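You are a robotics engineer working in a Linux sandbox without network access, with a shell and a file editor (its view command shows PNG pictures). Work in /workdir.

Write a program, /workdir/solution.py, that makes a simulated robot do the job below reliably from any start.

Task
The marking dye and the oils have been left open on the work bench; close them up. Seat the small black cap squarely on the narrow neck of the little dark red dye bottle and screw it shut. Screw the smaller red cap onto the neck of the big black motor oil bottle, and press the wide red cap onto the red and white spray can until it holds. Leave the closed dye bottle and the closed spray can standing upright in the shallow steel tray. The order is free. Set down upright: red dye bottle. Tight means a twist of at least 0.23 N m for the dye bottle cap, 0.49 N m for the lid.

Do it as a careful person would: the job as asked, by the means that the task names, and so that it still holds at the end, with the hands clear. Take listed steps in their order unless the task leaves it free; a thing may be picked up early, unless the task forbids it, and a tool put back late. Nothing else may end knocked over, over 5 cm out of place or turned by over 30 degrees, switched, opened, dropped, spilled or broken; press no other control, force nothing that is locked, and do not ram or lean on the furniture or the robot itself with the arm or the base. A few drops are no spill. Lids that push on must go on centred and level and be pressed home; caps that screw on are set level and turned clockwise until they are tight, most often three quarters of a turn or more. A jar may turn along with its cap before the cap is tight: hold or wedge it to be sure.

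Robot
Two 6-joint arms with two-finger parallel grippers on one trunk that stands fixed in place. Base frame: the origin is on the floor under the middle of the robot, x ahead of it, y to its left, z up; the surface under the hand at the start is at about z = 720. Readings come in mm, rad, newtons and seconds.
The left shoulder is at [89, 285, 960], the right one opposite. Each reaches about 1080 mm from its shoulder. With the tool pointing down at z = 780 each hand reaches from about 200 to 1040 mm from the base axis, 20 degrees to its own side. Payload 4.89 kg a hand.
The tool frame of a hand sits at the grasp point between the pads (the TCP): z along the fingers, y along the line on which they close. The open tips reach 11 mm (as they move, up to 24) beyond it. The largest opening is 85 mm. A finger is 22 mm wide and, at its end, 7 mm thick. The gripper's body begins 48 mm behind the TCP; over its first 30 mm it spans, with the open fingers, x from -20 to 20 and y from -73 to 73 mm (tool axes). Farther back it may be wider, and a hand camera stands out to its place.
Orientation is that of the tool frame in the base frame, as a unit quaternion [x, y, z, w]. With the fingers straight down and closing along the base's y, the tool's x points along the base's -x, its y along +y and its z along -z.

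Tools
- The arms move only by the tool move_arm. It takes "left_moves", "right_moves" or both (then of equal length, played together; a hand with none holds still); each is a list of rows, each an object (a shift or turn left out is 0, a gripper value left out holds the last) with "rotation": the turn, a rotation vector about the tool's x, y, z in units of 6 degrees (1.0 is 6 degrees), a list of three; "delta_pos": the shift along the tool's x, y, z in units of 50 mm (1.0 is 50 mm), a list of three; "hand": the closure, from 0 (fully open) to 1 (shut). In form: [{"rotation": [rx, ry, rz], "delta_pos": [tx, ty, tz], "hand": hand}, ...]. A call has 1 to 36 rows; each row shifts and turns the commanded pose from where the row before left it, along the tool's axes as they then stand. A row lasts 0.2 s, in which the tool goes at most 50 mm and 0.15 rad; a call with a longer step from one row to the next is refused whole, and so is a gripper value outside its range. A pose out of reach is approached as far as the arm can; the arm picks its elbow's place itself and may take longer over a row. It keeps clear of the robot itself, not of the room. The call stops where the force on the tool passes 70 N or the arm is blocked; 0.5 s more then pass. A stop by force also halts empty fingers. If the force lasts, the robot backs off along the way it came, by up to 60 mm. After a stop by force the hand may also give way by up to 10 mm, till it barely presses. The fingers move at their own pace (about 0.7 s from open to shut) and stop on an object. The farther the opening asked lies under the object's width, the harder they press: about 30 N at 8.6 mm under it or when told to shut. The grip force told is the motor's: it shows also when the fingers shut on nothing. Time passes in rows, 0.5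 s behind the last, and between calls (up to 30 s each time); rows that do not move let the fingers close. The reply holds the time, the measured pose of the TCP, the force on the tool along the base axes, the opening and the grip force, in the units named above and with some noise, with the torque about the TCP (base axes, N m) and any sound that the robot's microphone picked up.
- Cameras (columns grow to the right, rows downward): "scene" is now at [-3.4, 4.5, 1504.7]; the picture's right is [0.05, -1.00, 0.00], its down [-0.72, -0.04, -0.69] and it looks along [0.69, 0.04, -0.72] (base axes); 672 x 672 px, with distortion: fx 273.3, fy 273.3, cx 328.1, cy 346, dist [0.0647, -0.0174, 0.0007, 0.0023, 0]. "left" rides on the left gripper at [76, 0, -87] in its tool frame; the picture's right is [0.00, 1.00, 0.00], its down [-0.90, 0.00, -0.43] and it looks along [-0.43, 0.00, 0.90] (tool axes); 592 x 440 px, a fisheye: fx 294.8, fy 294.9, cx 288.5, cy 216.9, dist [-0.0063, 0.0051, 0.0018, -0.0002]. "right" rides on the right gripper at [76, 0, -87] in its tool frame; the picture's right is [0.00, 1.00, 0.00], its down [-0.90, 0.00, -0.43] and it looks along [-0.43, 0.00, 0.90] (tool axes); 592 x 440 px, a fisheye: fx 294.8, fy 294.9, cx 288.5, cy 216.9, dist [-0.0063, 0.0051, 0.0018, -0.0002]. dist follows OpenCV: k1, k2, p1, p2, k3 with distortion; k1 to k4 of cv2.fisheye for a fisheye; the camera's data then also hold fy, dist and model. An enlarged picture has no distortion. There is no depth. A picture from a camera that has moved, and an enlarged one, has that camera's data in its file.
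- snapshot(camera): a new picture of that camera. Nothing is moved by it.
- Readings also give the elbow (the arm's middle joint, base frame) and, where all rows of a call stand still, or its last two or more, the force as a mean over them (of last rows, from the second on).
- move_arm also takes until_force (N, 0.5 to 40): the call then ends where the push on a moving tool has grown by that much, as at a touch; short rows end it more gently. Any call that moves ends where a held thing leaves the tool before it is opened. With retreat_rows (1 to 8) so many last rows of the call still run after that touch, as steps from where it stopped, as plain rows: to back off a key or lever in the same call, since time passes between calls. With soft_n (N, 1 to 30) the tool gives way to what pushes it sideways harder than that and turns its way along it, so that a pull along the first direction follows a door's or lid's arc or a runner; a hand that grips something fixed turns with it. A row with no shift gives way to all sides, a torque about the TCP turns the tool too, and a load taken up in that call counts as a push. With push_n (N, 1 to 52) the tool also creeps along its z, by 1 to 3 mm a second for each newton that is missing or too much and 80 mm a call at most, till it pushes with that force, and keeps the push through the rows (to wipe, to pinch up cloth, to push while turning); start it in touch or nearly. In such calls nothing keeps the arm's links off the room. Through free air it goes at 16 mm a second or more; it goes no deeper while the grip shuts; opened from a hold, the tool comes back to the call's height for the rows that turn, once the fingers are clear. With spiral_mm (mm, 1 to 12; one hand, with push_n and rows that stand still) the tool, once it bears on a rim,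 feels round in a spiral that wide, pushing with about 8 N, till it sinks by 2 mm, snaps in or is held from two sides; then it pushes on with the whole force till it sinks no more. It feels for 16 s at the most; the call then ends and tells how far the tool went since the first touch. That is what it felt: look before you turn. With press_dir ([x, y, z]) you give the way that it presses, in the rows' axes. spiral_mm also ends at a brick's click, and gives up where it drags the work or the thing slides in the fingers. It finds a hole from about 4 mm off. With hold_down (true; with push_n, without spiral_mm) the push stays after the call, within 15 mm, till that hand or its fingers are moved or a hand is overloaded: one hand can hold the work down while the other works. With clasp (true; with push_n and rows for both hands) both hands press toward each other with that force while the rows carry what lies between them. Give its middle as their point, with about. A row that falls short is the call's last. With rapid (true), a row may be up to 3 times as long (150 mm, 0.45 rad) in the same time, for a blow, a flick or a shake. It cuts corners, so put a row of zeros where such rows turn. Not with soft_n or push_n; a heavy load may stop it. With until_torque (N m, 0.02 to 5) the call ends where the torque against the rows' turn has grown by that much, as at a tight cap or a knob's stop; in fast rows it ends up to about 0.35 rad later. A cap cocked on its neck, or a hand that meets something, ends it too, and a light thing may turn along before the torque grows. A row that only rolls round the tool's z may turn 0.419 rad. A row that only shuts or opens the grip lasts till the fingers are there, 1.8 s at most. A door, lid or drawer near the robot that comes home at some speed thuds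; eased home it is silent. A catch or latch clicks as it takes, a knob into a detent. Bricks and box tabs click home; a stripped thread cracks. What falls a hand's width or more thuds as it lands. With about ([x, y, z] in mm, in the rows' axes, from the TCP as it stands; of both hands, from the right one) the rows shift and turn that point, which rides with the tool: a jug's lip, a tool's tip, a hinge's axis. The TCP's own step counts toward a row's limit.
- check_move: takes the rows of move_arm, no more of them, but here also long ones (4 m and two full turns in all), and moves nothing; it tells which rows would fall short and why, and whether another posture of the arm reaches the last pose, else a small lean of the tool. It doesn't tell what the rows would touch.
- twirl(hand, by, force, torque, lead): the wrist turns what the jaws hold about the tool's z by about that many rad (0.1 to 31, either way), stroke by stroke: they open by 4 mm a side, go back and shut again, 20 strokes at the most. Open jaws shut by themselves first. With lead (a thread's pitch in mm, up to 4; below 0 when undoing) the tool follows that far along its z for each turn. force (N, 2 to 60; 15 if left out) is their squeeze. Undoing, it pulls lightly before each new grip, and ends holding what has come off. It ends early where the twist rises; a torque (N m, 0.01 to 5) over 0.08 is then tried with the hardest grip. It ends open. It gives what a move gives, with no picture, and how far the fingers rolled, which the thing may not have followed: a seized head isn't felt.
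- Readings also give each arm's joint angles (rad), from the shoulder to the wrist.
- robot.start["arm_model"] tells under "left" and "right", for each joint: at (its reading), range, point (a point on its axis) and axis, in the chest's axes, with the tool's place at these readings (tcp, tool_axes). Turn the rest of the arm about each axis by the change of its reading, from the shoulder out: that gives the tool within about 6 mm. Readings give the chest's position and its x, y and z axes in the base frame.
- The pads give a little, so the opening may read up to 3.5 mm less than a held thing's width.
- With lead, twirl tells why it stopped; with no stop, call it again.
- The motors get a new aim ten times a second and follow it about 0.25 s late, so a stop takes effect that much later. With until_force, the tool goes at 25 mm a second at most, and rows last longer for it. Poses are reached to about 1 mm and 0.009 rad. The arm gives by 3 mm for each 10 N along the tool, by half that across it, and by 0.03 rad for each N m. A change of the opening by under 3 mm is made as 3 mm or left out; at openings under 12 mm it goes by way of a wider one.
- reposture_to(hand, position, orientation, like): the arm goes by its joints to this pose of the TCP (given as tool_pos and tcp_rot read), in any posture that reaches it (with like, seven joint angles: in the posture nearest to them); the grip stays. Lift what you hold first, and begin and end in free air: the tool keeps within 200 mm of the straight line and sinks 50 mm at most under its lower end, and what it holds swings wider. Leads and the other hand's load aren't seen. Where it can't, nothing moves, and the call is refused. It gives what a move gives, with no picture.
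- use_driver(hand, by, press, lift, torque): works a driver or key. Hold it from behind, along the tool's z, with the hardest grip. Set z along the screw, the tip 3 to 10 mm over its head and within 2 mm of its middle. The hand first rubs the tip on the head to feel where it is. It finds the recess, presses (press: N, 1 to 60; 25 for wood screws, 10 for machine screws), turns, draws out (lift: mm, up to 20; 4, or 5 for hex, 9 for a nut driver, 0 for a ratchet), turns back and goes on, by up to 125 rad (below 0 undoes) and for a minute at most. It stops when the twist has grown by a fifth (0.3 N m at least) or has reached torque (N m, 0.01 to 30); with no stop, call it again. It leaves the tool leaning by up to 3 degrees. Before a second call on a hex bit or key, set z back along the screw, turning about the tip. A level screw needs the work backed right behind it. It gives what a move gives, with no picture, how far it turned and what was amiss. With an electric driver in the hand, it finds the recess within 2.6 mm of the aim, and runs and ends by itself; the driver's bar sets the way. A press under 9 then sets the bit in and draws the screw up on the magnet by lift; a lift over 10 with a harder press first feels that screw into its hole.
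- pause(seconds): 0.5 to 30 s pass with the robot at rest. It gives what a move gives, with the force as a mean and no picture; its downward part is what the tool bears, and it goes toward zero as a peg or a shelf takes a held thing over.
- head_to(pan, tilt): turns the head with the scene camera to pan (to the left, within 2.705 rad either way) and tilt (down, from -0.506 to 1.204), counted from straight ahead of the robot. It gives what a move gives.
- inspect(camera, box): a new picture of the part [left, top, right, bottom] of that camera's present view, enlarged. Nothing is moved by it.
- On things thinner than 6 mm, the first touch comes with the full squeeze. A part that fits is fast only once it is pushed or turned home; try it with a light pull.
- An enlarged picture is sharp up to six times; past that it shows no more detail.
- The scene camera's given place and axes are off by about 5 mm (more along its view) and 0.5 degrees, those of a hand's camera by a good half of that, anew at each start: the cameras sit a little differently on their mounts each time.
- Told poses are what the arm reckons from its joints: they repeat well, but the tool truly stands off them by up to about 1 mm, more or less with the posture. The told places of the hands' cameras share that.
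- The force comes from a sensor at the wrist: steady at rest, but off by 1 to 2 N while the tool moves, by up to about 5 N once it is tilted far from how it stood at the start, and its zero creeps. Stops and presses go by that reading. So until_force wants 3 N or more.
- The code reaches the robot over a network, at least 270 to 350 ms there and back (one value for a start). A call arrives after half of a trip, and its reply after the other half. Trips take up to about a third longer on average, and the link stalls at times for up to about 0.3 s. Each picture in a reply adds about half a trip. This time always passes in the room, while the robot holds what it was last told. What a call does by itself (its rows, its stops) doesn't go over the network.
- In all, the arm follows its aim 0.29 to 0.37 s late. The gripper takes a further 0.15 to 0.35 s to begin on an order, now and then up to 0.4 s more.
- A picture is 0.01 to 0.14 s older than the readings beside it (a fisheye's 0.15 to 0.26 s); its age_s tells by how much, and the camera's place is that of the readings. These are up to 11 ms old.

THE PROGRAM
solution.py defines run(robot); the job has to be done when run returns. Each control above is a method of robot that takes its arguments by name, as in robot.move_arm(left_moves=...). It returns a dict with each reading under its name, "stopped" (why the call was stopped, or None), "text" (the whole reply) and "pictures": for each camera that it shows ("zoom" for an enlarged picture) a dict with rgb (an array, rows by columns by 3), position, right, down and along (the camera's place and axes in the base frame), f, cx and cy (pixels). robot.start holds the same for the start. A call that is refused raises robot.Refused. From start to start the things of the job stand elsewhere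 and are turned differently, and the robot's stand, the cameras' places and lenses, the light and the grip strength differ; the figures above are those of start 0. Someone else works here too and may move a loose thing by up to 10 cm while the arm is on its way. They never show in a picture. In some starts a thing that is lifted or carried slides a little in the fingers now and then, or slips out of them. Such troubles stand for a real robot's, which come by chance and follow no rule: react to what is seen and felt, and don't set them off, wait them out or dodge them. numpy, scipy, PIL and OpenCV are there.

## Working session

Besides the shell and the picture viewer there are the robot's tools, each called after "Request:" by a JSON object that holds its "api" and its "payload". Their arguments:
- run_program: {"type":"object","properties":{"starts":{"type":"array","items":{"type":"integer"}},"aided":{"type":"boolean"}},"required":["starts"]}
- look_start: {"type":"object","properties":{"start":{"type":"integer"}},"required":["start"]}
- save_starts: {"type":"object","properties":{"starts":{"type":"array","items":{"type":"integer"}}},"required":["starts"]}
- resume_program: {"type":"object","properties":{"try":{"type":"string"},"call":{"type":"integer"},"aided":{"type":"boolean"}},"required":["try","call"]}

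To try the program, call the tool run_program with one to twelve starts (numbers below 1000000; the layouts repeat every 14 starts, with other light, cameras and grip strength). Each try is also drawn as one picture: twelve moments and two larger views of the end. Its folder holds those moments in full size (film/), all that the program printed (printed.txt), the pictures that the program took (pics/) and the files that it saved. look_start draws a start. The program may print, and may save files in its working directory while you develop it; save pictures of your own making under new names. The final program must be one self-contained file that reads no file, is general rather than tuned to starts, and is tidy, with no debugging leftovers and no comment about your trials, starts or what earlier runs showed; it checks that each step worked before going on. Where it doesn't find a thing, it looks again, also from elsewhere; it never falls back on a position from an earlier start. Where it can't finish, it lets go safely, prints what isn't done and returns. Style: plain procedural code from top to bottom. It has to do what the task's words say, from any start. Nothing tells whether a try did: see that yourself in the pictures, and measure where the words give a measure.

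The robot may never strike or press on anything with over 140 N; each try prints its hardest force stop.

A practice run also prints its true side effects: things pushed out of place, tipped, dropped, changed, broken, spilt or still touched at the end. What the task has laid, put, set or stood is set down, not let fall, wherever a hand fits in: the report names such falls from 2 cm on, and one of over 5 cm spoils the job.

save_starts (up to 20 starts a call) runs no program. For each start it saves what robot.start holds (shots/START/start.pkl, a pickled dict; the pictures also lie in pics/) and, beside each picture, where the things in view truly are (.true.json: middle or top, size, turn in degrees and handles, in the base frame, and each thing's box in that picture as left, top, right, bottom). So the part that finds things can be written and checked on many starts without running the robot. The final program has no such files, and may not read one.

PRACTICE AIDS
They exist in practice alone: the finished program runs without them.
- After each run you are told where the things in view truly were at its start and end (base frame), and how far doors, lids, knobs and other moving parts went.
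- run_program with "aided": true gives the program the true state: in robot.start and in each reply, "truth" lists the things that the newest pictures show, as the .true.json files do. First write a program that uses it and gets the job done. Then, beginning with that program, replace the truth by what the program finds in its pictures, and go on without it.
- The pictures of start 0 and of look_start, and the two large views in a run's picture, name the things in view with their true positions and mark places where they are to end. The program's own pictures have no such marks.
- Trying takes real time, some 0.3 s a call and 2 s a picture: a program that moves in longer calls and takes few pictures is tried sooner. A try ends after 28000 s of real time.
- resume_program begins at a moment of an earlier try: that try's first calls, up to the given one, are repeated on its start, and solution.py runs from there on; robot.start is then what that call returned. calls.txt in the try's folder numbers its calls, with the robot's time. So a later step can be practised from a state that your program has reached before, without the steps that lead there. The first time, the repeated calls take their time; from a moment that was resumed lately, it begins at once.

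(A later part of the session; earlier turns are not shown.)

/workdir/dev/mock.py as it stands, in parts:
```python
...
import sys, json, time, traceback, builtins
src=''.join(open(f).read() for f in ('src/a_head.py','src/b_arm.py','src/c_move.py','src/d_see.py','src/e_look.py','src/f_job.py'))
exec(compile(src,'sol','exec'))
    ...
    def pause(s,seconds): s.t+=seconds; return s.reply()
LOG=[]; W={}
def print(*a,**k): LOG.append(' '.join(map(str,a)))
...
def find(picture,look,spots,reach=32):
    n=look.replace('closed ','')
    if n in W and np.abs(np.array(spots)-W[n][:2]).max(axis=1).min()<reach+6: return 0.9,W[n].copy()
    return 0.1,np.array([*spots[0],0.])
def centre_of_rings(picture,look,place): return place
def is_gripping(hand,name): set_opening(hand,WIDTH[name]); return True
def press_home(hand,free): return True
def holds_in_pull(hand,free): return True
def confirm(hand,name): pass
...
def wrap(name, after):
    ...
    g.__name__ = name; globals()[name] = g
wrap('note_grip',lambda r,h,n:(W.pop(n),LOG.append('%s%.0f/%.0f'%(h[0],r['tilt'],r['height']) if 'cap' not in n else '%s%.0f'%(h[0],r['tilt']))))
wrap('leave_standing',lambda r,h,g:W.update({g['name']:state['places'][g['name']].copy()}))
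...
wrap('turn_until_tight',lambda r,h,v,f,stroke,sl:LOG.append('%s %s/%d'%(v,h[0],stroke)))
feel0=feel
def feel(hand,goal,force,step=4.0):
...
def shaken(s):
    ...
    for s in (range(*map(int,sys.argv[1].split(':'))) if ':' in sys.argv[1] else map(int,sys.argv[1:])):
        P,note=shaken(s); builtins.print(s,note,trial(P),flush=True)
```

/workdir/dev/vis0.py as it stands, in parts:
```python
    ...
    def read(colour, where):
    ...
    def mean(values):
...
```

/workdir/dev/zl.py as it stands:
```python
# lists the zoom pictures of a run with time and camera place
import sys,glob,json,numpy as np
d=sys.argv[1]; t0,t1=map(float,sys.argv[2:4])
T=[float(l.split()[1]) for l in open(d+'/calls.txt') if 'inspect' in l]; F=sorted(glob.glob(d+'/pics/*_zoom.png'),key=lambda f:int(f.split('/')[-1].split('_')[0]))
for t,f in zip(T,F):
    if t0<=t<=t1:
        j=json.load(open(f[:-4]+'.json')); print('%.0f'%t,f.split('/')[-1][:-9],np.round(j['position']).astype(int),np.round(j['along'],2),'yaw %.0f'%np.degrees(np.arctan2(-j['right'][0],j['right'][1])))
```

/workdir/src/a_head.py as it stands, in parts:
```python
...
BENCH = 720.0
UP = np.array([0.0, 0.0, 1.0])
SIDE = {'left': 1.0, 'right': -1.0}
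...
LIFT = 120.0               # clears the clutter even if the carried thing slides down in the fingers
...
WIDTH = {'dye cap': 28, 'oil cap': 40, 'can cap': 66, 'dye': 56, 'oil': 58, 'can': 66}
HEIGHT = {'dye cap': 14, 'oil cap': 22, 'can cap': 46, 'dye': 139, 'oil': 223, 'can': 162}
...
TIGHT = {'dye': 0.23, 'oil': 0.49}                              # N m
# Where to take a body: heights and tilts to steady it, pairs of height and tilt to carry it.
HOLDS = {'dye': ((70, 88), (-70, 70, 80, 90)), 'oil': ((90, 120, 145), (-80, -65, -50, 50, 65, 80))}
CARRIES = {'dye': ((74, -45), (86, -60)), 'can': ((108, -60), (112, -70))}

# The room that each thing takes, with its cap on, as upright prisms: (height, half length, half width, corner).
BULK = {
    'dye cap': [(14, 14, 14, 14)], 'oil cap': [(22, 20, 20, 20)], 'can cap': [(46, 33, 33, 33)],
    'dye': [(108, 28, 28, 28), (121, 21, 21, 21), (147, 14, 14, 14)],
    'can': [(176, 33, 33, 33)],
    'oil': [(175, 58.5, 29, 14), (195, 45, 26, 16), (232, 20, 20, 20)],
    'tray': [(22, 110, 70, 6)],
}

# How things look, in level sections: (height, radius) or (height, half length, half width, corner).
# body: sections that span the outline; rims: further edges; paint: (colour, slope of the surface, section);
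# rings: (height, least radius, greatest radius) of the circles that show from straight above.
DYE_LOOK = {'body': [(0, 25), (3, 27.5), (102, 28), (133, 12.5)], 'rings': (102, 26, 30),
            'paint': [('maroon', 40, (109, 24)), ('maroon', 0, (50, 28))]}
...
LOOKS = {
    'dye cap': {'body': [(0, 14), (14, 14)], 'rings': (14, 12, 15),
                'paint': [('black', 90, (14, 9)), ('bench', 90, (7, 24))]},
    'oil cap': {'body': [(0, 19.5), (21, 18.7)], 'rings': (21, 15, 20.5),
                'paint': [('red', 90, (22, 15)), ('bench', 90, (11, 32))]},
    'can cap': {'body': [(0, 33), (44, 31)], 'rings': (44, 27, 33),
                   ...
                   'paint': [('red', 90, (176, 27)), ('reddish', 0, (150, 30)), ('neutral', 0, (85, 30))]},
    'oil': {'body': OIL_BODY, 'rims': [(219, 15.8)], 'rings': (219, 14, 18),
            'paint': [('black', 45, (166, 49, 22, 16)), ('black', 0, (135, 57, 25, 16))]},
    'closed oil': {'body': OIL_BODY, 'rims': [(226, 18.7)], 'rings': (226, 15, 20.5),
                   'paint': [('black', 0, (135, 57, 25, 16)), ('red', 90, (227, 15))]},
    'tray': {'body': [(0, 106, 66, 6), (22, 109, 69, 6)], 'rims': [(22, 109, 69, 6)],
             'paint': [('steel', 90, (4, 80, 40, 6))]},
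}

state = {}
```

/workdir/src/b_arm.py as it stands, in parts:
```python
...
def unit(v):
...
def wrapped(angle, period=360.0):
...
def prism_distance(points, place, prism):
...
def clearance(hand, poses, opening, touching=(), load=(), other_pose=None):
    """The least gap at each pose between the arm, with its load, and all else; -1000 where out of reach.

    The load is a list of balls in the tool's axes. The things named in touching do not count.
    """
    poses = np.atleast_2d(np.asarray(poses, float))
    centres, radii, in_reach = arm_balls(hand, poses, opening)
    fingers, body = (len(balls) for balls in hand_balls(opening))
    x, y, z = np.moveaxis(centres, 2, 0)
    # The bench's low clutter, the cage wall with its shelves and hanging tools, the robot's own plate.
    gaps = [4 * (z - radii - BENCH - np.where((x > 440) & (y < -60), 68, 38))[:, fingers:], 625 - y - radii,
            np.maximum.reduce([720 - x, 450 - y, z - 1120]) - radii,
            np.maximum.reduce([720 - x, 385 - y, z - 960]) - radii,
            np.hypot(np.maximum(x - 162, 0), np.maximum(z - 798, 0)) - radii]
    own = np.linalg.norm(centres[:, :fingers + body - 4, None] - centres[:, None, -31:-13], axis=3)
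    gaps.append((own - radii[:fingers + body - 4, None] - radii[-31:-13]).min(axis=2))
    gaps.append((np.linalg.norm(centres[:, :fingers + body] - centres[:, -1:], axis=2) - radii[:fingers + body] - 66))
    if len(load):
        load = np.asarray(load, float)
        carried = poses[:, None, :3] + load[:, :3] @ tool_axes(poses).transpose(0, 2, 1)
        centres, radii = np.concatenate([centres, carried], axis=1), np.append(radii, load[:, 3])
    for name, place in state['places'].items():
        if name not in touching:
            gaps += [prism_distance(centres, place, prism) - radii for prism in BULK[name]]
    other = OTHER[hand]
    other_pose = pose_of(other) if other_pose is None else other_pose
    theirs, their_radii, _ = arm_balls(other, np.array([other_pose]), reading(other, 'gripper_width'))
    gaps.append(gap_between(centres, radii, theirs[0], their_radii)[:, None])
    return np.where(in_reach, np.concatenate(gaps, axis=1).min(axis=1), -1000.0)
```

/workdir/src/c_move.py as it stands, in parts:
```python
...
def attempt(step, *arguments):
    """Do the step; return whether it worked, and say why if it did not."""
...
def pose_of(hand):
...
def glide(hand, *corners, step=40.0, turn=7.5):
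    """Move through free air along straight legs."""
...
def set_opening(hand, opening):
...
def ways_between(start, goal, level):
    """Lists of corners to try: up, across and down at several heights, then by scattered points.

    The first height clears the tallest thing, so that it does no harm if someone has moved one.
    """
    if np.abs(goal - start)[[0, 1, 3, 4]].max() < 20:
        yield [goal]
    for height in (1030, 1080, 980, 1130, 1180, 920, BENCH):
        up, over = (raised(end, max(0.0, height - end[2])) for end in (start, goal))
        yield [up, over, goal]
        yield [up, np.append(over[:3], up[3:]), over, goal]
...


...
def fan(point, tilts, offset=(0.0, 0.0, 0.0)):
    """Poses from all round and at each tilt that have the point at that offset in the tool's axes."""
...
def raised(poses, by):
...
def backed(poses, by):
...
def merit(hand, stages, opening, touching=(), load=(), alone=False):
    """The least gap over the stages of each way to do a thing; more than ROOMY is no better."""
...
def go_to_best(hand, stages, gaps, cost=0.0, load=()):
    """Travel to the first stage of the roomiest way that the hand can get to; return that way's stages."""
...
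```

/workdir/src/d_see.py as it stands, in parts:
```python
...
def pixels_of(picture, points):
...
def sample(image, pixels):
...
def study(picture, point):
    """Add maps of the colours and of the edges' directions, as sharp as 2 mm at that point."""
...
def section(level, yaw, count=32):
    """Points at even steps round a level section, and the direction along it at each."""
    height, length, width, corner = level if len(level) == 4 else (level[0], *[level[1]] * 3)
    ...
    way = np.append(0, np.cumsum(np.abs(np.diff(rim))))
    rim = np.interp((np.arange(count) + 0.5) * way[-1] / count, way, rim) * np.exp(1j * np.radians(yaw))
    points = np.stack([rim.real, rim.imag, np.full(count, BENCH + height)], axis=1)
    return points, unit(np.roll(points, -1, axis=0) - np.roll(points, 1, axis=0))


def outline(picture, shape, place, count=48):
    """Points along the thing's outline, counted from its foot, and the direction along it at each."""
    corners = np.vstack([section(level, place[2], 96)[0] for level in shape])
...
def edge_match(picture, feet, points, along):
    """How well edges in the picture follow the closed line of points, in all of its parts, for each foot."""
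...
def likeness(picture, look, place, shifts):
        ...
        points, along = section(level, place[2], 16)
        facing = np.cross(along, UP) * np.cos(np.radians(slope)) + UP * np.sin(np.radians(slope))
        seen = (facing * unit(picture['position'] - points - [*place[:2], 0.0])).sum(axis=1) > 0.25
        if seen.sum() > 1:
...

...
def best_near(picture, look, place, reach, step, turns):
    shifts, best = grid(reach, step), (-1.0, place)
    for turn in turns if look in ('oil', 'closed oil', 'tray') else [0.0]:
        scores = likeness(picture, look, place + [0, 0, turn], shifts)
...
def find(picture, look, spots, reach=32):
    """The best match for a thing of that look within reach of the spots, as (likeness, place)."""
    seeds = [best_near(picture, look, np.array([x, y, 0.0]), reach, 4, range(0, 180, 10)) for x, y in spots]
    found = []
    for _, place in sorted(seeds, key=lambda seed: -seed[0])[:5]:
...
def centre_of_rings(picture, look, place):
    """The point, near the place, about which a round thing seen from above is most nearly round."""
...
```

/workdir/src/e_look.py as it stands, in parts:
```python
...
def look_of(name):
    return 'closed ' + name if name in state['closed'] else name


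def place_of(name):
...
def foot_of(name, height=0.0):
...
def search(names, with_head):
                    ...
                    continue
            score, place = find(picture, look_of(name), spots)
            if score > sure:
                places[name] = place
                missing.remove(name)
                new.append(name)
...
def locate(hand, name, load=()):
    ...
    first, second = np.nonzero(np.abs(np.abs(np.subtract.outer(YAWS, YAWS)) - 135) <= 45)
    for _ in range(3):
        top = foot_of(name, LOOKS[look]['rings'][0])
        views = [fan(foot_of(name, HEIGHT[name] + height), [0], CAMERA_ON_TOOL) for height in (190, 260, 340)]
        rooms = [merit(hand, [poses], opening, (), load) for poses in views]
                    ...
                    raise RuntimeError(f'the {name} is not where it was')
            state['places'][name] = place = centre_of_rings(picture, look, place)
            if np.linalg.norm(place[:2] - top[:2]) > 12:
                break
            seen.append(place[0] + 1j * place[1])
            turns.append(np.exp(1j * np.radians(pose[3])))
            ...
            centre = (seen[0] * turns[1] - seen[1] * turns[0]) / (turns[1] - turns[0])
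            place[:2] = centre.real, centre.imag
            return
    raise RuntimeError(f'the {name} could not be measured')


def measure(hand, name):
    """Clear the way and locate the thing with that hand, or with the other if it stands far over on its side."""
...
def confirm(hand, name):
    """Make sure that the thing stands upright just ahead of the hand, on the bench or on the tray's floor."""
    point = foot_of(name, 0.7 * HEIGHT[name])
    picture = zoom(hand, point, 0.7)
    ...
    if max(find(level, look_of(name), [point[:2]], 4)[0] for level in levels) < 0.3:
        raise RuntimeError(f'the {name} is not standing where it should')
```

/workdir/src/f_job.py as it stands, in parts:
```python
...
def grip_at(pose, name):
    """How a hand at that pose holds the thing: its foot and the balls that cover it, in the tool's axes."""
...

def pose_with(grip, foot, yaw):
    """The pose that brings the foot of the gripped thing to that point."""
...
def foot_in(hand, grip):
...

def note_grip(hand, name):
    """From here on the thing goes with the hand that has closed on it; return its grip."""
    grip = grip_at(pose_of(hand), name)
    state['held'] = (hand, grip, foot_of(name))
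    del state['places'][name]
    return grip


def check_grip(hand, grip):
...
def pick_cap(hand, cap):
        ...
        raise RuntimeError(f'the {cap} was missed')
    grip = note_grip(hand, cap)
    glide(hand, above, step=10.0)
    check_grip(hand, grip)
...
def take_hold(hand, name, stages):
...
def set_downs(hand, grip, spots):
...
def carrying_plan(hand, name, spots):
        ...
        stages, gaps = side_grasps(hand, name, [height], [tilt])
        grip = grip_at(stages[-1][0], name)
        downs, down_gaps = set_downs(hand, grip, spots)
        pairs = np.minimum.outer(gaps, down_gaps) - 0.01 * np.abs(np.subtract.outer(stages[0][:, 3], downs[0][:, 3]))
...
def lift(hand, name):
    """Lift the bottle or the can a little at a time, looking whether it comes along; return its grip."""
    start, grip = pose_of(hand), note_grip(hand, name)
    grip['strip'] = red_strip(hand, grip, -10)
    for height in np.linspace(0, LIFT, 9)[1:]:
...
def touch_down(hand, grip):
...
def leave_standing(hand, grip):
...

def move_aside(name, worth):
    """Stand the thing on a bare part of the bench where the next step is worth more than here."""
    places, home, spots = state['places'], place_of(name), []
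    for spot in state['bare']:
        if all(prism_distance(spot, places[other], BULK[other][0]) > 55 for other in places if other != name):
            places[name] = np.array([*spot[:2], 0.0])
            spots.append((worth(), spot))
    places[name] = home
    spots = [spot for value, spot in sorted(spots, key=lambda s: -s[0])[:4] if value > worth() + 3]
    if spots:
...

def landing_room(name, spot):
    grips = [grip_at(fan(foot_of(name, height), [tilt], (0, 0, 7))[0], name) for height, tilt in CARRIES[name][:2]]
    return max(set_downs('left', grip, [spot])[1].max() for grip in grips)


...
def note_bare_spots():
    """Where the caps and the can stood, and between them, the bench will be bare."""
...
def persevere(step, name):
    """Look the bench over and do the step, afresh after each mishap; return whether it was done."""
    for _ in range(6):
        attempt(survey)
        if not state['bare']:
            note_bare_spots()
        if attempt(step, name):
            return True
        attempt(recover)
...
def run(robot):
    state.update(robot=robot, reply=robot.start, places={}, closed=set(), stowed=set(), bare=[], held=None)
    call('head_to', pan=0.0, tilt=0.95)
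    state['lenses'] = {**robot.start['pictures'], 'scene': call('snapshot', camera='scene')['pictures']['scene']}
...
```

```bash
cd /workdir; python - <<'E'
def sub(path, old, new, count=1):
    s = open(path).read()
    assert s.count(old) >= 1, (path, old)
    assert count == 0 or s.count(old) == count, (path, old, s.count(old))
    open(path, 'w').write(s.replace(old, new))

# constants
sub('src/a_head.py', """# Where to take a body: heights and tilts to steady it, pairs of height and tilt to carry it.
""", """# Where to take a body: heights and tilts to steady it; pairs of height and tilt to carry it and to stand it up.
""")
sub('src/a_head.py', """'can': ((108, -60), (112, -70))}
""", """'can': ((108, -60), (112, -70))}
RIGHTINGS = {'dye': ((74, -45), (86, -60), (74, 45), (74, 60), (80, 75), (86, 90)),
             'can': ((108, -60), (112, -70), (100, 62), (100, 75), (100, 90))}
""")
sub('src/a_head.py', """    'tray': [(22, 110, 70, 6)],
}""", """    'tray': [(22, 110, 70, 6)],
    'fallen dye': [(56, 73, 28, 4)], 'fallen can': [(66, 88, 33, 4)],
}""")
sub('src/a_head.py', """# How things look, in level sections: (height, radius) or (height, half length, half width, corner).
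# body: sections that span the outline; rims: further edges; paint: (colour, slope of the surface, section);
# rings: (height, least radius, greatest radius) of the circles that show from straight above.
""", """# How things look, in level sections: (height, radius) or (height, half length, half width, corner), and for a
# fallen thing in upright ones: (distance from its middle, radius, height of its axis).
# body: sections that span the outline; rims: further edges; paint: (colour, slope of the surface, section);
# rings: (height, least radius, greatest radius) of the circles that show from straight above;
# period: the turn after which a thing that is not round looks the same again.
""")
sub('src/a_head.py', """'rims': [(219, 15.8)], 'rings': (219, 14, 18),""", """'rims': [(219, 15.8)], 'rings': (219, 14, 18), 'period': 180,""")
sub('src/a_head.py', """'rims': [(226, 18.7)], 'rings': (226, 15, 20.5),""", """'rims': [(226, 18.7)], 'rings': (226, 15, 20.5), 'period': 180,""")
sub('src/a_head.py', """'rims': [(22, 109, 69, 6)],
             'paint': [('steel', 90, (4, 80, 40, 6))]},
""", """'rims': [(22, 109, 69, 6)], 'period': 180,
             'paint': [('steel', 90, (4, 80, 40, 6))]},
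    'fallen dye': {'body': [(-73, 25, 28), (-70, 27.5, 28), (29, 28, 28), (60, 12.5, 28)], 'period': 360,
                   'paint': [('maroon', 0, (-55, 28, 28)), ('maroon', 0, (22, 28, 28)), ('black', 0, (66, 13, 28))]},
    'fallen can': {'body': [(-88, 32, 33), (42, 33, 33), (86, 31.3, 33)], 'period': 360,
                   'paint': [('reddish', 0, (-78, 32, 33)), ('neutral', 0, (-3, 32, 33)), ('red', 0, (65, 32, 33))]},
""")
sub('src/b_arm.py', "for prism in BULK[name]]", "for prism in BULK.get(look_of(name), BULK[name])]")

# routes
sub('src/c_move.py', """    The first height clears the tallest thing, so that it does no harm if someone has moved one.
    \"\"\"
    if np.abs(goal - start)[[0, 1, 3, 4]].max() < 20:
        yield [goal]
    for height in (1030, 1080, 980, 1130, 1180, 920, BENCH):
""", """    The first height clears the tallest thing, so that it does no harm if someone has moved one; but a bottle
    or the can is carried as low as will do, so that it does not fall far if it slips.
    \"\"\"
    if np.abs(goal - start)[[0, 1, 3, 4]].max() < 20:
        yield [goal]
    heights = (1030, 1080, 980, 1130, 1180, 920, BENCH)
    for height in sorted(heights) if state['held'] and state['held'][1]['name'] in CARRIES else heights:
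""")

# vision
sub('src/d_see.py', '''    """Points at even steps round a level section, and the direction along it at each."""''', '''    """Points at even steps round a section, and the direction along it at each."""''')
sub('src/d_see.py', """    rim = np.interp((np.arange(count) + 0.5) * way[-1] / count, way, rim) * np.exp(1j * np.radians(yaw))
    points = np.stack([rim.real, rim.imag, np.full(count, BENCH + height)], axis=1)
""", """    rim = np.interp((np.arange(count) + 0.5) * way[-1] / count, way, rim)
    x, y, z = rim.real, rim.imag, np.full(count, height)
    if len(level) == 3:
        x, y, z = z, x, y + level[2]
    plan = (x + 1j * y) * np.exp(1j * np.radians(yaw))
    points = np.stack([plan.real, plan.imag, BENCH + z], axis=1)
""")
sub('src/d_see.py', """        facing = np.cross(along, UP) * np.cos(np.radians(slope)) + UP * np.sin(np.radians(slope))
""", """        axis = unit(np.cross(along[0], along[4]))
        facing = np.cross(along, axis) * np.cos(np.radians(slope)) + axis * np.sin(np.radians(slope))
""")
sub('src/d_see.py', "for turn in turns if look in ('oil', 'closed oil', 'tray') else [0.0]:", "for turn in turns if 'period' in LOOKS[look] else [0.0]:")
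sub('src/d_see.py', """    seeds = [best_near(picture, look, np.array([x, y, 0.0]), reach, 4, range(0, 180, 10)) for x, y in spots]
""", """    turns = range(0, LOOKS[look].get('period', 0), 10)
    seeds = [best_near(picture, look, np.array([x, y, 0.0]), reach, 4, turns) for x, y in spots]
""")

# looking
sub('src/e_look.py', """    return 'closed ' + name if name in state['closed'] else name
""", """    return ('fallen ' if name in state['fallen'] else 'closed ' if name in state['closed'] else '') + name
""")
sub('src/e_look.py', """            score, place = find(picture, look_of(name), spots)
            if score > sure:
                places[name] = place
""", """            looks = ['closed ' + name, 'fallen ' + name] if name in state['closed'] else [name]
            matches = [(*find(picture, look, spots), look) for look in looks if look in LOOKS]
            score, place, look = max(matches, key=lambda match: match[0])
            if score > sure:
                places[name] = place
                state['fallen'] = state['fallen'] | {name} if 'fallen' in look else state['fallen'] - {name}
""")
sub('src/e_look.py', """    for _ in range(3):
        top = foot_of(name, LOOKS[look]['rings'][0])
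""", """    for _ in range(4):
        top = foot_of(name, WIDTH[name] if name in state['fallen'] else LOOKS[look]['rings'][0])
""")
sub('src/e_look.py', """            state['places'][name] = place = centre_of_rings(picture, look, place)
            if np.linalg.norm(place[:2] - top[:2]) > 12:
                break
""", """            state['places'][name] = place = place if name in state['fallen'] else centre_of_rings(picture, look, place)
            if np.linalg.norm(place[:2] - top[:2]) > 20:
                break
""")
sub('src/e_look.py', """            place[:2] = centre.real, centre.imag
            return
""", """            place[:2] = centre.real, centre.imag
            if np.linalg.norm(place[:2] - top[:2]) < 12:
                return
""")
sub('src/e_look.py', '''"""Make sure that the thing stands upright just ahead of the hand, on the bench or on the tray's floor."""
    point = foot_of(name, 0.7 * HEIGHT[name])''', '''"""Make sure that the thing is in its place just ahead of the hand, on the bench or on the tray's floor."""
    point = foot_of(name, 0.7 * (WIDTH if name in state['fallen'] else HEIGHT)[name])''')
sub('src/e_look.py', "is not standing where it should')", "is not where it should be')")

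# job
sub('src/f_job.py', """def pose_with(grip, foot, yaw):""", """def body_grip(name, height, tilt):
    \"\"\"The grip on the upright bottle or can at that height and tilt.\"\"\"
    return grip_at(fan(foot_of(name, height), [tilt], (0, 0, 7))[0], name)


def pose_with(grip, foot, yaw):""")
sub('src/f_job.py', """def note_grip(hand, name):
    \"\"\"From here on the thing goes with the hand that has closed on it; return its grip.\"\"\"
    grip = grip_at(pose_of(hand), name)
    state['held'] = (hand, grip, foot_of(name))
    del state['places'][name]
    return grip
""", """def note_grip(hand, grip):
    \"\"\"From here on the thing goes with the hand that has closed on it.\"\"\"
    state['held'] = (hand, grip, foot_of(grip['name']))
    state['fallen'].discard(grip['name'])
    del state['places'][grip['name']]
""")
sub('src/f_job.py', """    grip = note_grip(hand, cap)
""", """    grip = grip_at(pose_of(hand), cap)
    note_grip(hand, grip)
""")
sub('src/f_job.py', """    start, grip = pose_of(hand), note_grip(hand, name)
""", """    start, grip = pose_of(hand), grip_at(pose_of(hand), name)
    note_grip(hand, grip)
""")
sub('src/f_job.py', """        grip = grip_at(stages[-1][0], name)
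""", """        grip = body_grip(name, height, tilt)
""")
sub('src/f_job.py', """def move_aside(name, worth):
    \"\"\"Stand the thing on a bare part of the bench where the next step is worth more than here.\"\"\"
    places, home, spots = state['places'], place_of(name), []
    for spot in state['bare']:
        if all(prism_distance(spot, places[other], BULK[other][0]) > 55 for other in places if other != name):
            places[name] = np.array([*spot[:2], 0.0])
            spots.append((worth(), spot))
    places[name] = home
""", """def free_spots(name):
    \"\"\"The bare spots of the bench that no other thing stands near.\"\"\"
    others = [(place, BULK[other][0]) for other, place in state['places'].items() if other != name]
    return [spot for spot in state['bare'] if all(prism_distance(spot, *other) > 55 for other in others)]


def move_aside(name, worth):
    \"\"\"Stand the thing on a bare part of the bench where the next step is worth more than here.\"\"\"
    places, home, spots = state['places'], place_of(name), []
    for spot in free_spots(name):
        places[name] = np.array([*spot[:2], 0.0])
        spots.append((worth(), spot))
    places[name] = home
""")
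sub('src/f_job.py', """def landing_room(name, spot):
    grips = [grip_at(fan(foot_of(name, height), [tilt], (0, 0, 7))[0], name) for height, tilt in CARRIES[name][:2]]
    return max(set_downs('left', grip, [spot])[1].max() for grip in grips)
""", """def fallen_grasps(hand, name, height, tilt):
    \"\"\"Ways to take the fallen thing so that the hand has that height and tilt on it once it is upright.\"\"\"
    yaw = place_of(name)[2]
    along = np.array([np.cos(np.radians(yaw)), np.sin(np.radians(yaw)), 0.0])
    point = foot_of(name, WIDTH[name] / 2) + (height - BULK['fallen ' + name][0][1]) * along
    yaws = wrapped(yaw + (180 if tilt > 0 else 0)) + np.array([-360, 0, 360])
    poses = backed(np.array([[*point, turn, tilt - 90 * np.sign(tilt)] for turn in yaws]), 7.0)
    stages = [raised(poses, LIFT + 80), raised(poses, 60), poses]
    return stages, merit(hand, stages, 85.0, [name, 'tray'], alone=True)


def stand_up(name):
    \"\"\"Take the fallen bottle or can from above, swing it upright and stand it on a bare spot.\"\"\"
    def room(plan):
        hand, height, tilt = plan
        return min(fallen_grasps(hand, name, height, tilt)[1].max(),
                   set_downs(hand, body_grip(name, height, tilt), spots)[1].max())
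    spots = free_spots(name)
    if not spots:
        raise RuntimeError(f'there is no bare spot for the {name}')
    hand, height, tilt = max(((hand, *way) for way in RIGHTINGS[name] for hand in SIDE), key=room)
    set_opening(hand, 85)
    measure(hand, name)
    stages, grip = go_to_best(hand, *fallen_grasps(hand, name, height, tilt)), body_grip(name, height, tilt)
    confirm(hand, name)
    glide(hand, stages[1], step=20.0)
    take_hold(hand, name, stages)
    note_grip(hand, grip)
    glide(hand, stages[0], step=10.0)
    check_grip(hand, grip)
    go_to_best(hand, *set_downs(hand, grip, spots), 0.0, grip['load'])
    check_grip(hand, grip)
    touch_down(hand, grip)
    leave_standing(hand, grip)
    confirm(hand, name)


def landing_room(name, spot):
    return max(set_downs('left', body_grip(name, *way), [spot])[1].max() for way in CARRIES[name])
""")
sub('src/f_job.py', """    for _ in range(6):
        attempt(survey)
        if not state['bare']:
            note_bare_spots()
        if attempt(step, name):
""", """    for _ in range(8):
        attempt(survey)
        if not state['bare']:
            note_bare_spots()
        if (name not in state['fallen'] or attempt(stand_up, name)) and attempt(step, name):
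""")
sub('src/f_job.py', """    state.update(robot=robot, reply=robot.start, places={}, closed=set(), stowed=set(), bare=[], held=None)
""", """    state.update(robot=robot, reply=robot.start, places={}, bare=[], held=None)
    state.update(closed=set(), stowed=set(), fallen=set())
""")
E
awk 'length>120{print FILENAME": "FNR}' src/*.py
cat > dev/t8.py <<'E'
# fallen looks on saved pictures
import sys,glob,json,time
exec(''.join(open(f).read() for f in ('src/a_head.py','src/b_arm.py','src/c_move.py','src/d_see.py')))
from PIL import Image
def load(f,point):
    j=json.load(open(f[:-4]+'.json')); p={k:np.array(v) if isinstance(v,list) else v for k,v in j.items()}; p['rgb']=np.array(Image.open(f).convert('RGB')); return study(p,np.array(point,float))
def spots(near, far, right, left): return [(x, y) for x in range(near, far, 64) for y in range(right, left, 64)]
if __name__=='__main__':
    for f in sys.argv[1:]:
        p=load(f,(430,-20,760))
        for look in ('closed can','fallen can','closed dye','fallen dye','closed oil'):
            t=time.time(); s,pl=find(p,look,spots(190,720,-460,420)); print(f[-28:],look,'%.2f'%s,pl,'%.0fs'%(time.time()-t),flush=True)
E
python dev/zl.py runs/034_start103 520 720
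```

```text
527 314 [ 423 -364 1072] [ 0.43  0.01 -0.9 ] yaw 0
536 317 [ 423 -363 1071] [-0.43 -0.   -0.9 ] yaw 180
552 324 [ 285 -247  844] [ 0.76 -0.64 -0.08] yaw -40
561 328 [ 330 -287  808] [ 0.76 -0.64 -0.08] yaw -40
565 331 [ 330 -286  823] [ 0.76 -0.64 -0.08] yaw -40
570 334 [ 330 -287  838] [ 0.76 -0.64 -0.08] yaw -40
574 338 [ 330 -287  853] [ 0.76 -0.64 -0.08] yaw -40
578 341 [ 330 -286  869] [ 0.76 -0.64 -0.08] yaw -40
582 344 [ 329 -288  883] [ 0.77 -0.63 -0.08] yaw -39
587 347 [ 330 -286  899] [ 0.76 -0.64 -0.08] yaw -40
591 350 [ 329 -287  913] [ 0.76 -0.64 -0.08] yaw -40
596 353 [ 330 -287  928] [ 0.76 -0.64 -0.08] yaw -40
614 365 [ -11    0 1494] [ 0.58 -0.   -0.81] yaw 180
615 366 [ -11    0 1494] [ 0.58 -0.   -0.81] yaw 180
620 371 [ 346  219 1300] [ 0.01  0.01 -1.  ] yaw 0
630 378 [ 344  -30 1299] [ 0.01 -0.   -1.  ] yaw 0
638 386 [ 345 -280 1300] [ 0.01 -0.   -1.  ] yaw 0
648 393 [ 809  175 1301] [ 0.01  0.01 -1.  ] yaw 90
660 400 [ 788  255 1067] [ 0.19  0.01 -0.98] yaw -0
670 407 [ 525 -194 1072] [ 0.43  0.   -0.9 ] yaw 0
679 413 [ -11    0 1494] [ 0.58 -0.   -0.81] yaw 180
680 414 [ -11    0 1494] [ 0.58 -0.   -0.81] yaw 180
685 419 [ 346  220 1301] [ 0. -0. -1.] yaw 0
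694 426 [ 345  -30 1300] [ 0.01  0.   -1.  ] yaw -0
703 433 [ 346 -280 1299] [ 0.01  0.01 -1.  ] yaw 0
712 441 [ 810  176 1300] [ 0.    0.01 -1.  ] yaw 90
```

```bash
cd /workdir; python dev/t8.py runs/034_start103/pics/365_zoom.png runs/034_start103/pics/386_zoom.png runs/034_start103/pics/378_zoom.png runs/034_start100/pics/$(python dev/zl.py runs/034_start100 470 540 | grep 1494 -m1 | cut -d' ' -f2)_zoom.png
```

```text
4_start103/pics/365_zoom.png closed can 0.15 [ 182. -206.    0.] 0s
4_start103/pics/365_zoom.png fallen can 0.46 [ 254. -268.  158.] 8s
4_start103/pics/365_zoom.png closed dye 0.76 [349. 243.   0.] 0s
4_start103/pics/365_zoom.png fallen dye 0.28 [367. 255.  33.] 9s
4_start103/pics/365_zoom.png closed oil 0.67 [427.  49.  73.] 5s
4_start103/pics/386_zoom.png closed can 0.08 [ 235. -256.    0.] 0s
4_start103/pics/386_zoom.png fallen can 0.55 [ 249. -272.  158.] 8s
4_start103/pics/386_zoom.png closed dye 0.28 [346. 241.   0.] 0s
4_start103/pics/386_zoom.png fallen dye 0.14 [455. 179. 260.] 9s
4_start103/pics/386_zoom.png closed oil 0.67 [427.  54.  72.] 5s
4_start103/pics/378_zoom.png closed can 0.20 [441.  78.   0.] 0s
4_start103/pics/378_zoom.png fallen can 0.63 [ 248. -273.  158.] 8s
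4_start103/pics/378_zoom.png closed dye 0.75 [346. 244.   0.] 0s
4_start103/pics/378_zoom.png fallen dye 0.29 [347. 269.  93.] 11s
4_start103/pics/378_zoom.png closed oil 0.66 [427.  49.  77.] 5sTraceback (most recent call last):
  File "/workdir/dev/t8.py", line 10, in <module>
    p=load(f,(430,-20,760))
  File "/workdir/dev/t8.py", line 6, in load
    j=json.load(open(f[:-4]+'.json')); p={k:np.array(v) if isinstance(v,list) else v for k,v in j.items()}; p['rgb']=np.array(Image.open(f).convert('RGB')); return study(p,np.array(point,float))
                ~~~~^^^^^^^^^^^^^^^^
FileNotFoundError: [Errno 2] No such file or directory: 'runs/034_start100/pics/_zoom.json'
```

```bash
cd /workdir; cat > dev/t9.py <<'E'
import sys; sys.path.insert(0,'dev')
from t8 import *
# t9.py out look x y files... : overlay of the best match near x,y
out,look,x,y=sys.argv[1],sys.argv[2],float(sys.argv[3]),float(sys.argv[4]); ims=[]
for f in sys.argv[5:]:
    p=load(f,(x,y,750)); s,pl=find(p,look,[(x,y)],32)
    im=cv2.cvtColor((255*(p['rgb']/255.)**0.7).astype(np.uint8),cv2.COLOR_RGB2BGR); c=pixels_of(p,np.array([*pl[:2],750.])); h=int(130*p['f']/np.linalg.norm(p['position']-[*pl[:2],750]))
    k=250/h; M=np.array([[k,0,250-k*c[0]],[0,k,250-k*c[1]]]); im=cv2.warpAffine(im,M,(500,500),flags=cv2.INTER_CUBIC)
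    def dots(P,col):
        for q in pixels_of(p,P+[*pl[:2],0]): cv2.circle(im,tuple(int(v) for v in M@[*q,1]),2,col,-1)
    pts,al=outline(p,LOOKS[look]['body'],pl); dots(pts,(0,255,0)); info=['edge %.2f'%edge_match(p,np.array([[[*pl[:2],0]]]),pts,al)[0]]
    for colour,slope,level in LOOKS[look]['paint']:
        P,al=section(level,pl[2],16); axis=unit(np.cross(al[0],al[4])); fa=np.cross(al,axis)*np.cos(np.radians(slope))+axis*np.sin(np.radians(slope)); seen=(fa*unit(p['position']-P-[*pl[:2],0])).sum(axis=1)>0.25
        dots(P[seen],(255,255,0)); info.append('%s %.2f'%(colour,sample(p[colour],pixels_of(p,(P[seen]+[*pl[:2],0])[None])).mean()))
    print(f[-30:],'%.2f'%s,pl,*info); ims.append(im)
n=min(len(ims),3)
while len(ims)%n: ims.append(0*ims[0])
cv2.imwrite(out,np.vstack([np.hstack(ims[i:i+n]) for i in range(0,len(ims),n)]))
E
python dev/t9.py dev/a.png 'fallen can' 250 -270 runs/034_start103/pics/{365,378,386}_zoom.png
```

```text
034_start103/pics/365_zoom.png 0.46 [ 260. -270.  338.] edge 0.51 reddish 1.00 neutral 1.00 red 0.83
034_start103/pics/378_zoom.png 0.63 [ 248. -273.  158.] edge 0.64 reddish 1.00 neutral 0.98 red 1.00
034_start103/pics/386_zoom.png 0.55 [ 249. -272.  158.] edge 0.55 reddish 1.00 neutral 0.99 red 1.00
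```

View /workdir/dev/a.png

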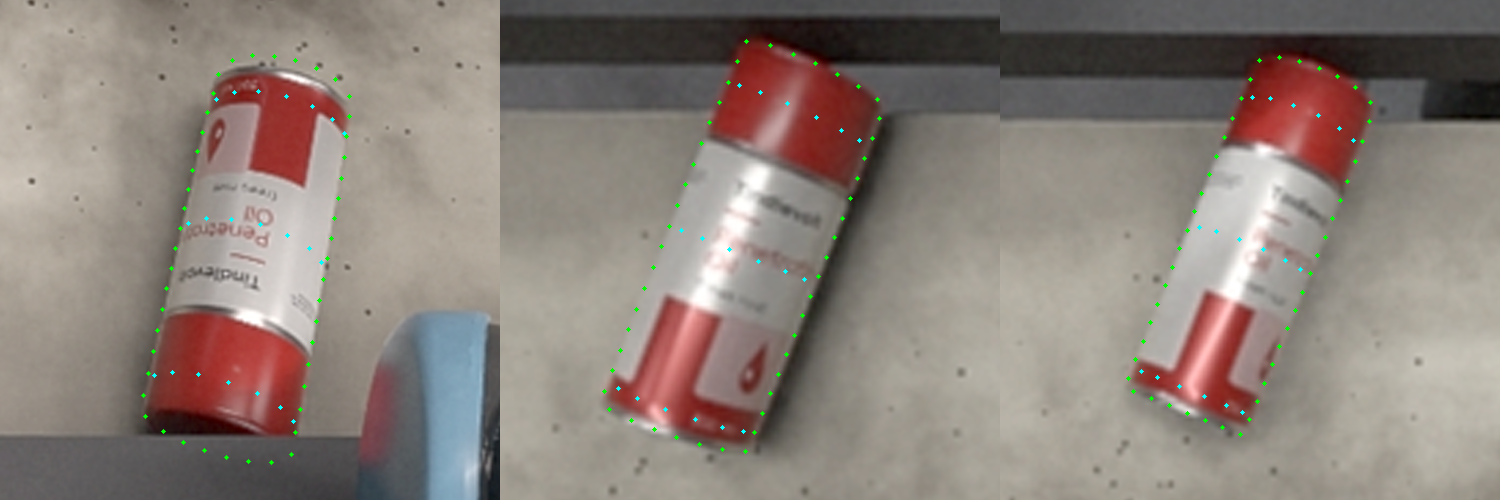

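```bash
cd /workdir; sed -i "s/('red', 0, (65, 32, 33))/('red', 0, (52, 32, 33))/" src/a_head.py; python dev/t9.py dev/a.png 'fallen can' 250 -270 runs/034_start103/pics/{365,378,386,413,426,433}_zoom.png
python - <<'E'
s=open('/workdir/dev/mock.py').read()
s=s.replace("wrap('note_grip',lambda r,h,n:(W.pop(n),LOG.append('%s%.0f/%.0f'%(h[0],r['tilt'],r['height']) if 'cap' not in n else '%s%.0f'%(h[0],r['tilt']))))",
"wrap('note_grip',lambda _,h,r:(W.pop(r['name']),FALLEN.discard(r['name']),LOG.append('%s%.0f/%.0f'%(h[0],r['tilt'],r['height']) if 'cap' not in r['name'] else '%s%.0f'%(h[0],r['tilt']))))")
s=s.replace("""    n=look.replace('closed ','')
    if n in W and""","""    n=look.replace('closed ','').replace('fallen ','')
    if n in W and ('fallen' in look)==(n in FALLEN) and""")
s=s.replace("LOG=[]; W={}","LOG=[]; W={}; FALLEN=set(); DROP={}")
s=s.replace("feel0=feel","""lift0=lift
def lift(hand,name):
    g=lift0(hand,name)
    if name in DROP:
        rng=DROP.pop(name); p=foot_in(hand,g)[:2]
        for i in range(500):
            q=np.array([*(p+rng.normal(size=2)*110),rng.uniform(0,360)]); ax=np.array([np.cos(np.radians(q[2])),np.sin(np.radians(q[2]))])
            pts=np.c_[q[:2]+np.linspace(-55,55,5)[:,None]*ax,np.full(5,730.)]
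            if pts[:,0].min()>195 and q[0]<700 and -420<q[1]<330 and all(prism_distance(pts,W[k],BULK[k][0]).min()>36 for k in W if k!='turn'): break
        W[name]=q; FALLEN.add(name); LOG.append('DROP%s'%q.round()); set_opening(hand,0); raise RuntimeError('dropped')
    return g
feel0=feel""")
s=s.replace("def is_gripping(hand,name): set_opening(hand,WIDTH[name]); return True","def is_gripping(hand,name):\n    if name in FALLEN and state['held']: return False\n    set_opening(hand,WIDTH[name]); return True")
s=s.replace("P,note=shaken(s);","P,note=shaken(s if s<1000 else s%14); FALLEN.clear(); DROP.update({n:np.random.default_rng(s+k) for k,n in enumerate(('can','dye'))} if s>=1000 else {});")
open('/workdir/dev/mock.py','w').write(s)
E
(timeout 500 python dev/mock.py 1000:1028:2 > /tmp/m0.txt 2>&1 & timeout 500 python dev/mock.py 1001:1028:2 > /tmp/m1.txt 2>&1; wait); sort -n /tmp/m0.txt /tmp/m1.txt | tr -d "'," | sed 's/stand_in_tray: dropped//g; s/ g25//g' | cut -c1-260
```

```text
034_start103/pics/365_zoom.png 0.50 [ 274. -276.  338.] edge 0.52 reddish 1.00 neutral 1.00 red 0.92
034_start103/pics/378_zoom.png 0.63 [ 248. -273.  158.] edge 0.64 reddish 1.00 neutral 0.98 red 0.99
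034_start103/pics/386_zoom.png 0.55 [ 249. -272.  158.] edge 0.55 reddish 1.00 neutral 0.99 red 1.00
034_start103/pics/413_zoom.png 0.50 [ 275. -276.  338.] edge 0.53 reddish 1.00 neutral 1.00 red 0.91
034_start103/pics/426_zoom.png 0.64 [ 249. -274.  158.] edge 0.64 reddish 1.00 neutral 1.00 red 1.00
034_start103/pics/433_zoom.png 0.57 [ 250. -272.  158.] edge 0.58 reddish 1.00 neutral 0.99 red 1.00
1000  ok [g25 r0 g16 l-7 g22 l0 l-60/112 DROP[ 345. -158.  170.]  r-60/112 l-60/112 dye l/100 l-45/79 DROP[371. 273.  68.]  l-45/79 l-45/79 oil r/280] sim 1066 calls 350 cpu 25
1001  ok [g25 r-14 r0 l0 l-60/112 DROP[ 486. -233.   68.]  g9 r90/100 g20 l-60/112 g24 dye l/100 l-45/79 DROP[276.  25. 269.]  l-45/79 l-45/79 oil l/280] sim 1060 calls 355 cpu 22
1002  ok [g25 r0 r0 g14 l14 g24 l-60/112 DROP[ 322. -401.  269.]  r-60/112 g24 g24 l-60/112 dye l/100 l-45/79 DROP[268. 127. 260.]  l-60/90 l-45/79 oil r/280] sim 1059 calls 355 cpu 19
1003  ok [g25 r-0 r0 l0 l-60/112 DROP[ 261. -192.   51.]  l75/102 l-60/112 dye l/100 l-45/79 DROP[390. 208.  50.]  l-45/79 l-45/79 oil l/280] sim 1058 calls 352 cpu 24
1004  FAIL [g25 r0 g7 r-14 g12 l-22 g14 l-60/112 DROP[ 417. -378.   50.]  r-60/112 g14 l-60/112 dye l/100 l-45/79 DROP[215. 139. 103.]  stand_up: the right hand has no room stand_up: the right hand has no room stand_up: the right hand has no room stand_up: the
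1005  ok [g23 r-0 r-7 l0 l-60/112 DROP[ 310. -218.  103.]  l-60/112 l-60/112 dye l/100 l-45/79 DROP[593.   7. 107.]  l-45/79 l-45/79 oil l/280] sim 1063 calls 352 cpu 22
1006  ok [g25 r0 g24 l0 g24 l-14 l-60/112 DROP[ 542. -322.  107.]  r-60/112 l-60/112 dye l/100 l-45/79 DROP[407. 327. 322.]  l-45/79 l-45/79 g18 oil l/280] sim 1080 calls 355 cpu 20
1007  FAIL [g25 r0 l0 g4 l-7 l-60/112 DROP[ 348. -244.  231.]  l-70/114 l-60/112 dye r/50 l-45/79 DROP[217.  79.  78.]  stand_up: the right hand has no room stand_up: the right hand has no room stand_up: the right hand has no room stand_up: the right hand has 
1008  ok [g25 r0 r0 l0 l-60/112 DROP[ 356. -361.   78.]  l-60/112 l-60/112 r-45/79 DROP[503. 261. 100.] screw_tight: dropped l-45/79 dye r/50 l-45/79 oil l/280] sim 1083 calls 367 cpu 24
1009  FAIL [g25 r0 g24 l7 l0 l-60/112 DROP[ 347. -162.  100.]  r-60/112 l-60/112 dye l/50 l-45/79 DROP[212. 299. 269.]  stand_up: the left hand has no room stand_up: the left hand has no room stand_up: the left hand has no room stand_up: the left hand has no r
1010  FAIL [g25 r0 r0 l0 g14 l-60/112 DROP[ 206. -120.  269.]  stand_up: the left hand has no room stand_up: the left hand has no room stand_up: the left hand has no room stand_up: the left hand has no room stand_up: the left hand has no room stand_up: the lef
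1011  FAIL [g22 r0 g22 r-14 g8 l0 g16 l-60/112 DROP[ 285. -318.  133.]  stand_up: the left hand has no room stand_up: the left hand has no room stand_up: the left hand has no room stand_up: the left hand has no room stand_up: the left hand has no room stand_up
1012  ok [g25 r-7 l0 l0 r-60/112 DROP[301.  11.  74.]  l-60/112 l-60/112 dye l/100 l-45/79 DROP[456. 143. 242.]  l-60/90 l-45/79 oil l/280] sim 1046 calls 351 cpu 31
1013  ok [g25 r0 l0 g23 l0 l-60/112 DROP[ 607. -306.   86.]  l-60/112 l-60/112 dye l/50 l-45/79 DROP[287. 162. 323.]  g13 r75/82 l-45/79 oil l/280] sim 1119 calls 375 cpu 24
1014  ok [g25 r0 g16 l-7 g22 l0 l-60/112 DROP[ 315. -187.  323.]  r-60/112 l-60/112 dye l/100 l-45/79 DROP[391. 262.  53.]  l-45/79 l-45/79 oil r/280] sim 1062 calls 351 cpu 27
1015  FAIL [g25 r-14 r0 l0 l-60/112 DROP[ 234. -312.  231.]  stand_up: the left hand has no room stand_up: the left hand has no room stand_up: the left hand has no room stand_up: the left hand has no room stand_up: the left hand has no room stand_up: the left 
1016  ok [g25 r0 r0 g14 l14 g24 l-60/112 DROP[ 425. -180.  174.]  r90/100 g20 g24 l-60/112 dye l/100 l-45/79 DROP[425. 208. 150.]  r-60/90 l-45/79 oil r/280] sim 1082 calls 358 cpu 35
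1017  FAIL [g25 r-0 r0 l0 l-60/112 DROP[ 285. -132.   25.]  stand_up: the left hand has no room stand_up: the left hand has no room stand_up: the left hand has no room stand_up: the left hand has no room stand_up: the left hand has no room stand_up: the left h
1018  ok [g25 r0 g7 r-14 g12 l-22 g14 l-60/112 DROP[ 508. -237.  314.]  r-60/112 g14 l-60/112 dye l/100 l-45/79 DROP[321. 202. 182.]  g21 r75/82 l-45/79 oil l/280] sim 1088 calls 360 cpu 18
1019  ok [g23 r-0 r-7 l0 l-60/112 DROP[ 298. -160.  168.]  l-70/114 g24 g23 l-70/114 dye l/100 l-45/79 DROP[615. 190.  27.]  l60/78 l-45/79 oil l/280] sim 1079 calls 354 cpu 21
1020  ok [g25 r0 g24 l0 g24 l-14 l-60/112 DROP[ 564. -139.   27.]  l-60/112 l-60/112 dye l/100 l-45/79 DROP[290. 165. 253.]  l-60/90 l-60/90 oil l/280] sim 1091 calls 356 cpu 24
1021  ok [g25 r0 l0 g4 l-7 l-60/112 DROP[614.  56.  41.]  l-70/114 l-60/112 dye r/50 l-45/79 DROP[263.  86. 212.]  g14 l75/82 l-45/79 oil l/280] sim 1077 calls 365 cpu 29
1022  ok [g25 r0 r0 l0 l-60/112 DROP[ 402. -354.  212.]  l-60/112 l-60/112 r-45/79 DROP[408. 208.  96.] screw_tight: dropped l-45/79 dye r/50 l-45/79 oil l/280] sim 1081 calls 368 cpu 30
1023  FAIL [g25 r0 g24 l7 l0 l-60/112 DROP[534. -69. 327.]  l-60/112 l-60/112 dye l/50 l-45/79 DROP[282. 223. 133.]  stand_up: the right hand has no room stand_up: the right hand has no room stand_up: the right hand has no room stand_up: the right hand has no 
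1024  ok [g25 r0 r0 l0 g14 l-60/112 DROP[ 276. -196.  133.]  r75/102 g14 l-60/112 dye l/100 l-45/79 DROP[344. 247. 232.]  l-45/79 l-45/79 oil r/280] sim 1052 calls 351 cpu 20
1025  FAIL [g22 r0 g22 r-14 g8 l0 g16 l-60/112 DROP[ 268. -276.  232.]  stand_up: the left hand has no room stand_up: the left hand has no room stand_up: the left hand has no room stand_up: the left hand has no room stand_up: the left hand has no room stand_up
1026  ok [g25 r-7 l0 l0 r-60/112 DROP[ 293. -309.  250.]  g21 l-70/114 l-60/112 dye l/100 l-45/79 DROP[414. 329. 203.]  r-60/90 l-45/79 oil l/280] sim 1067 calls 355 cpu 32
1027  ok [g25 r0 l0 g23 l0 l-60/112 DROP[ 456. -286.  203.]  l-60/112 l-60/112 dye l/50 l-45/79 DROP[376. 232. 243.]  l-60/90 l-45/79 oil l/280] sim 1105 calls 372 cpu 15
```

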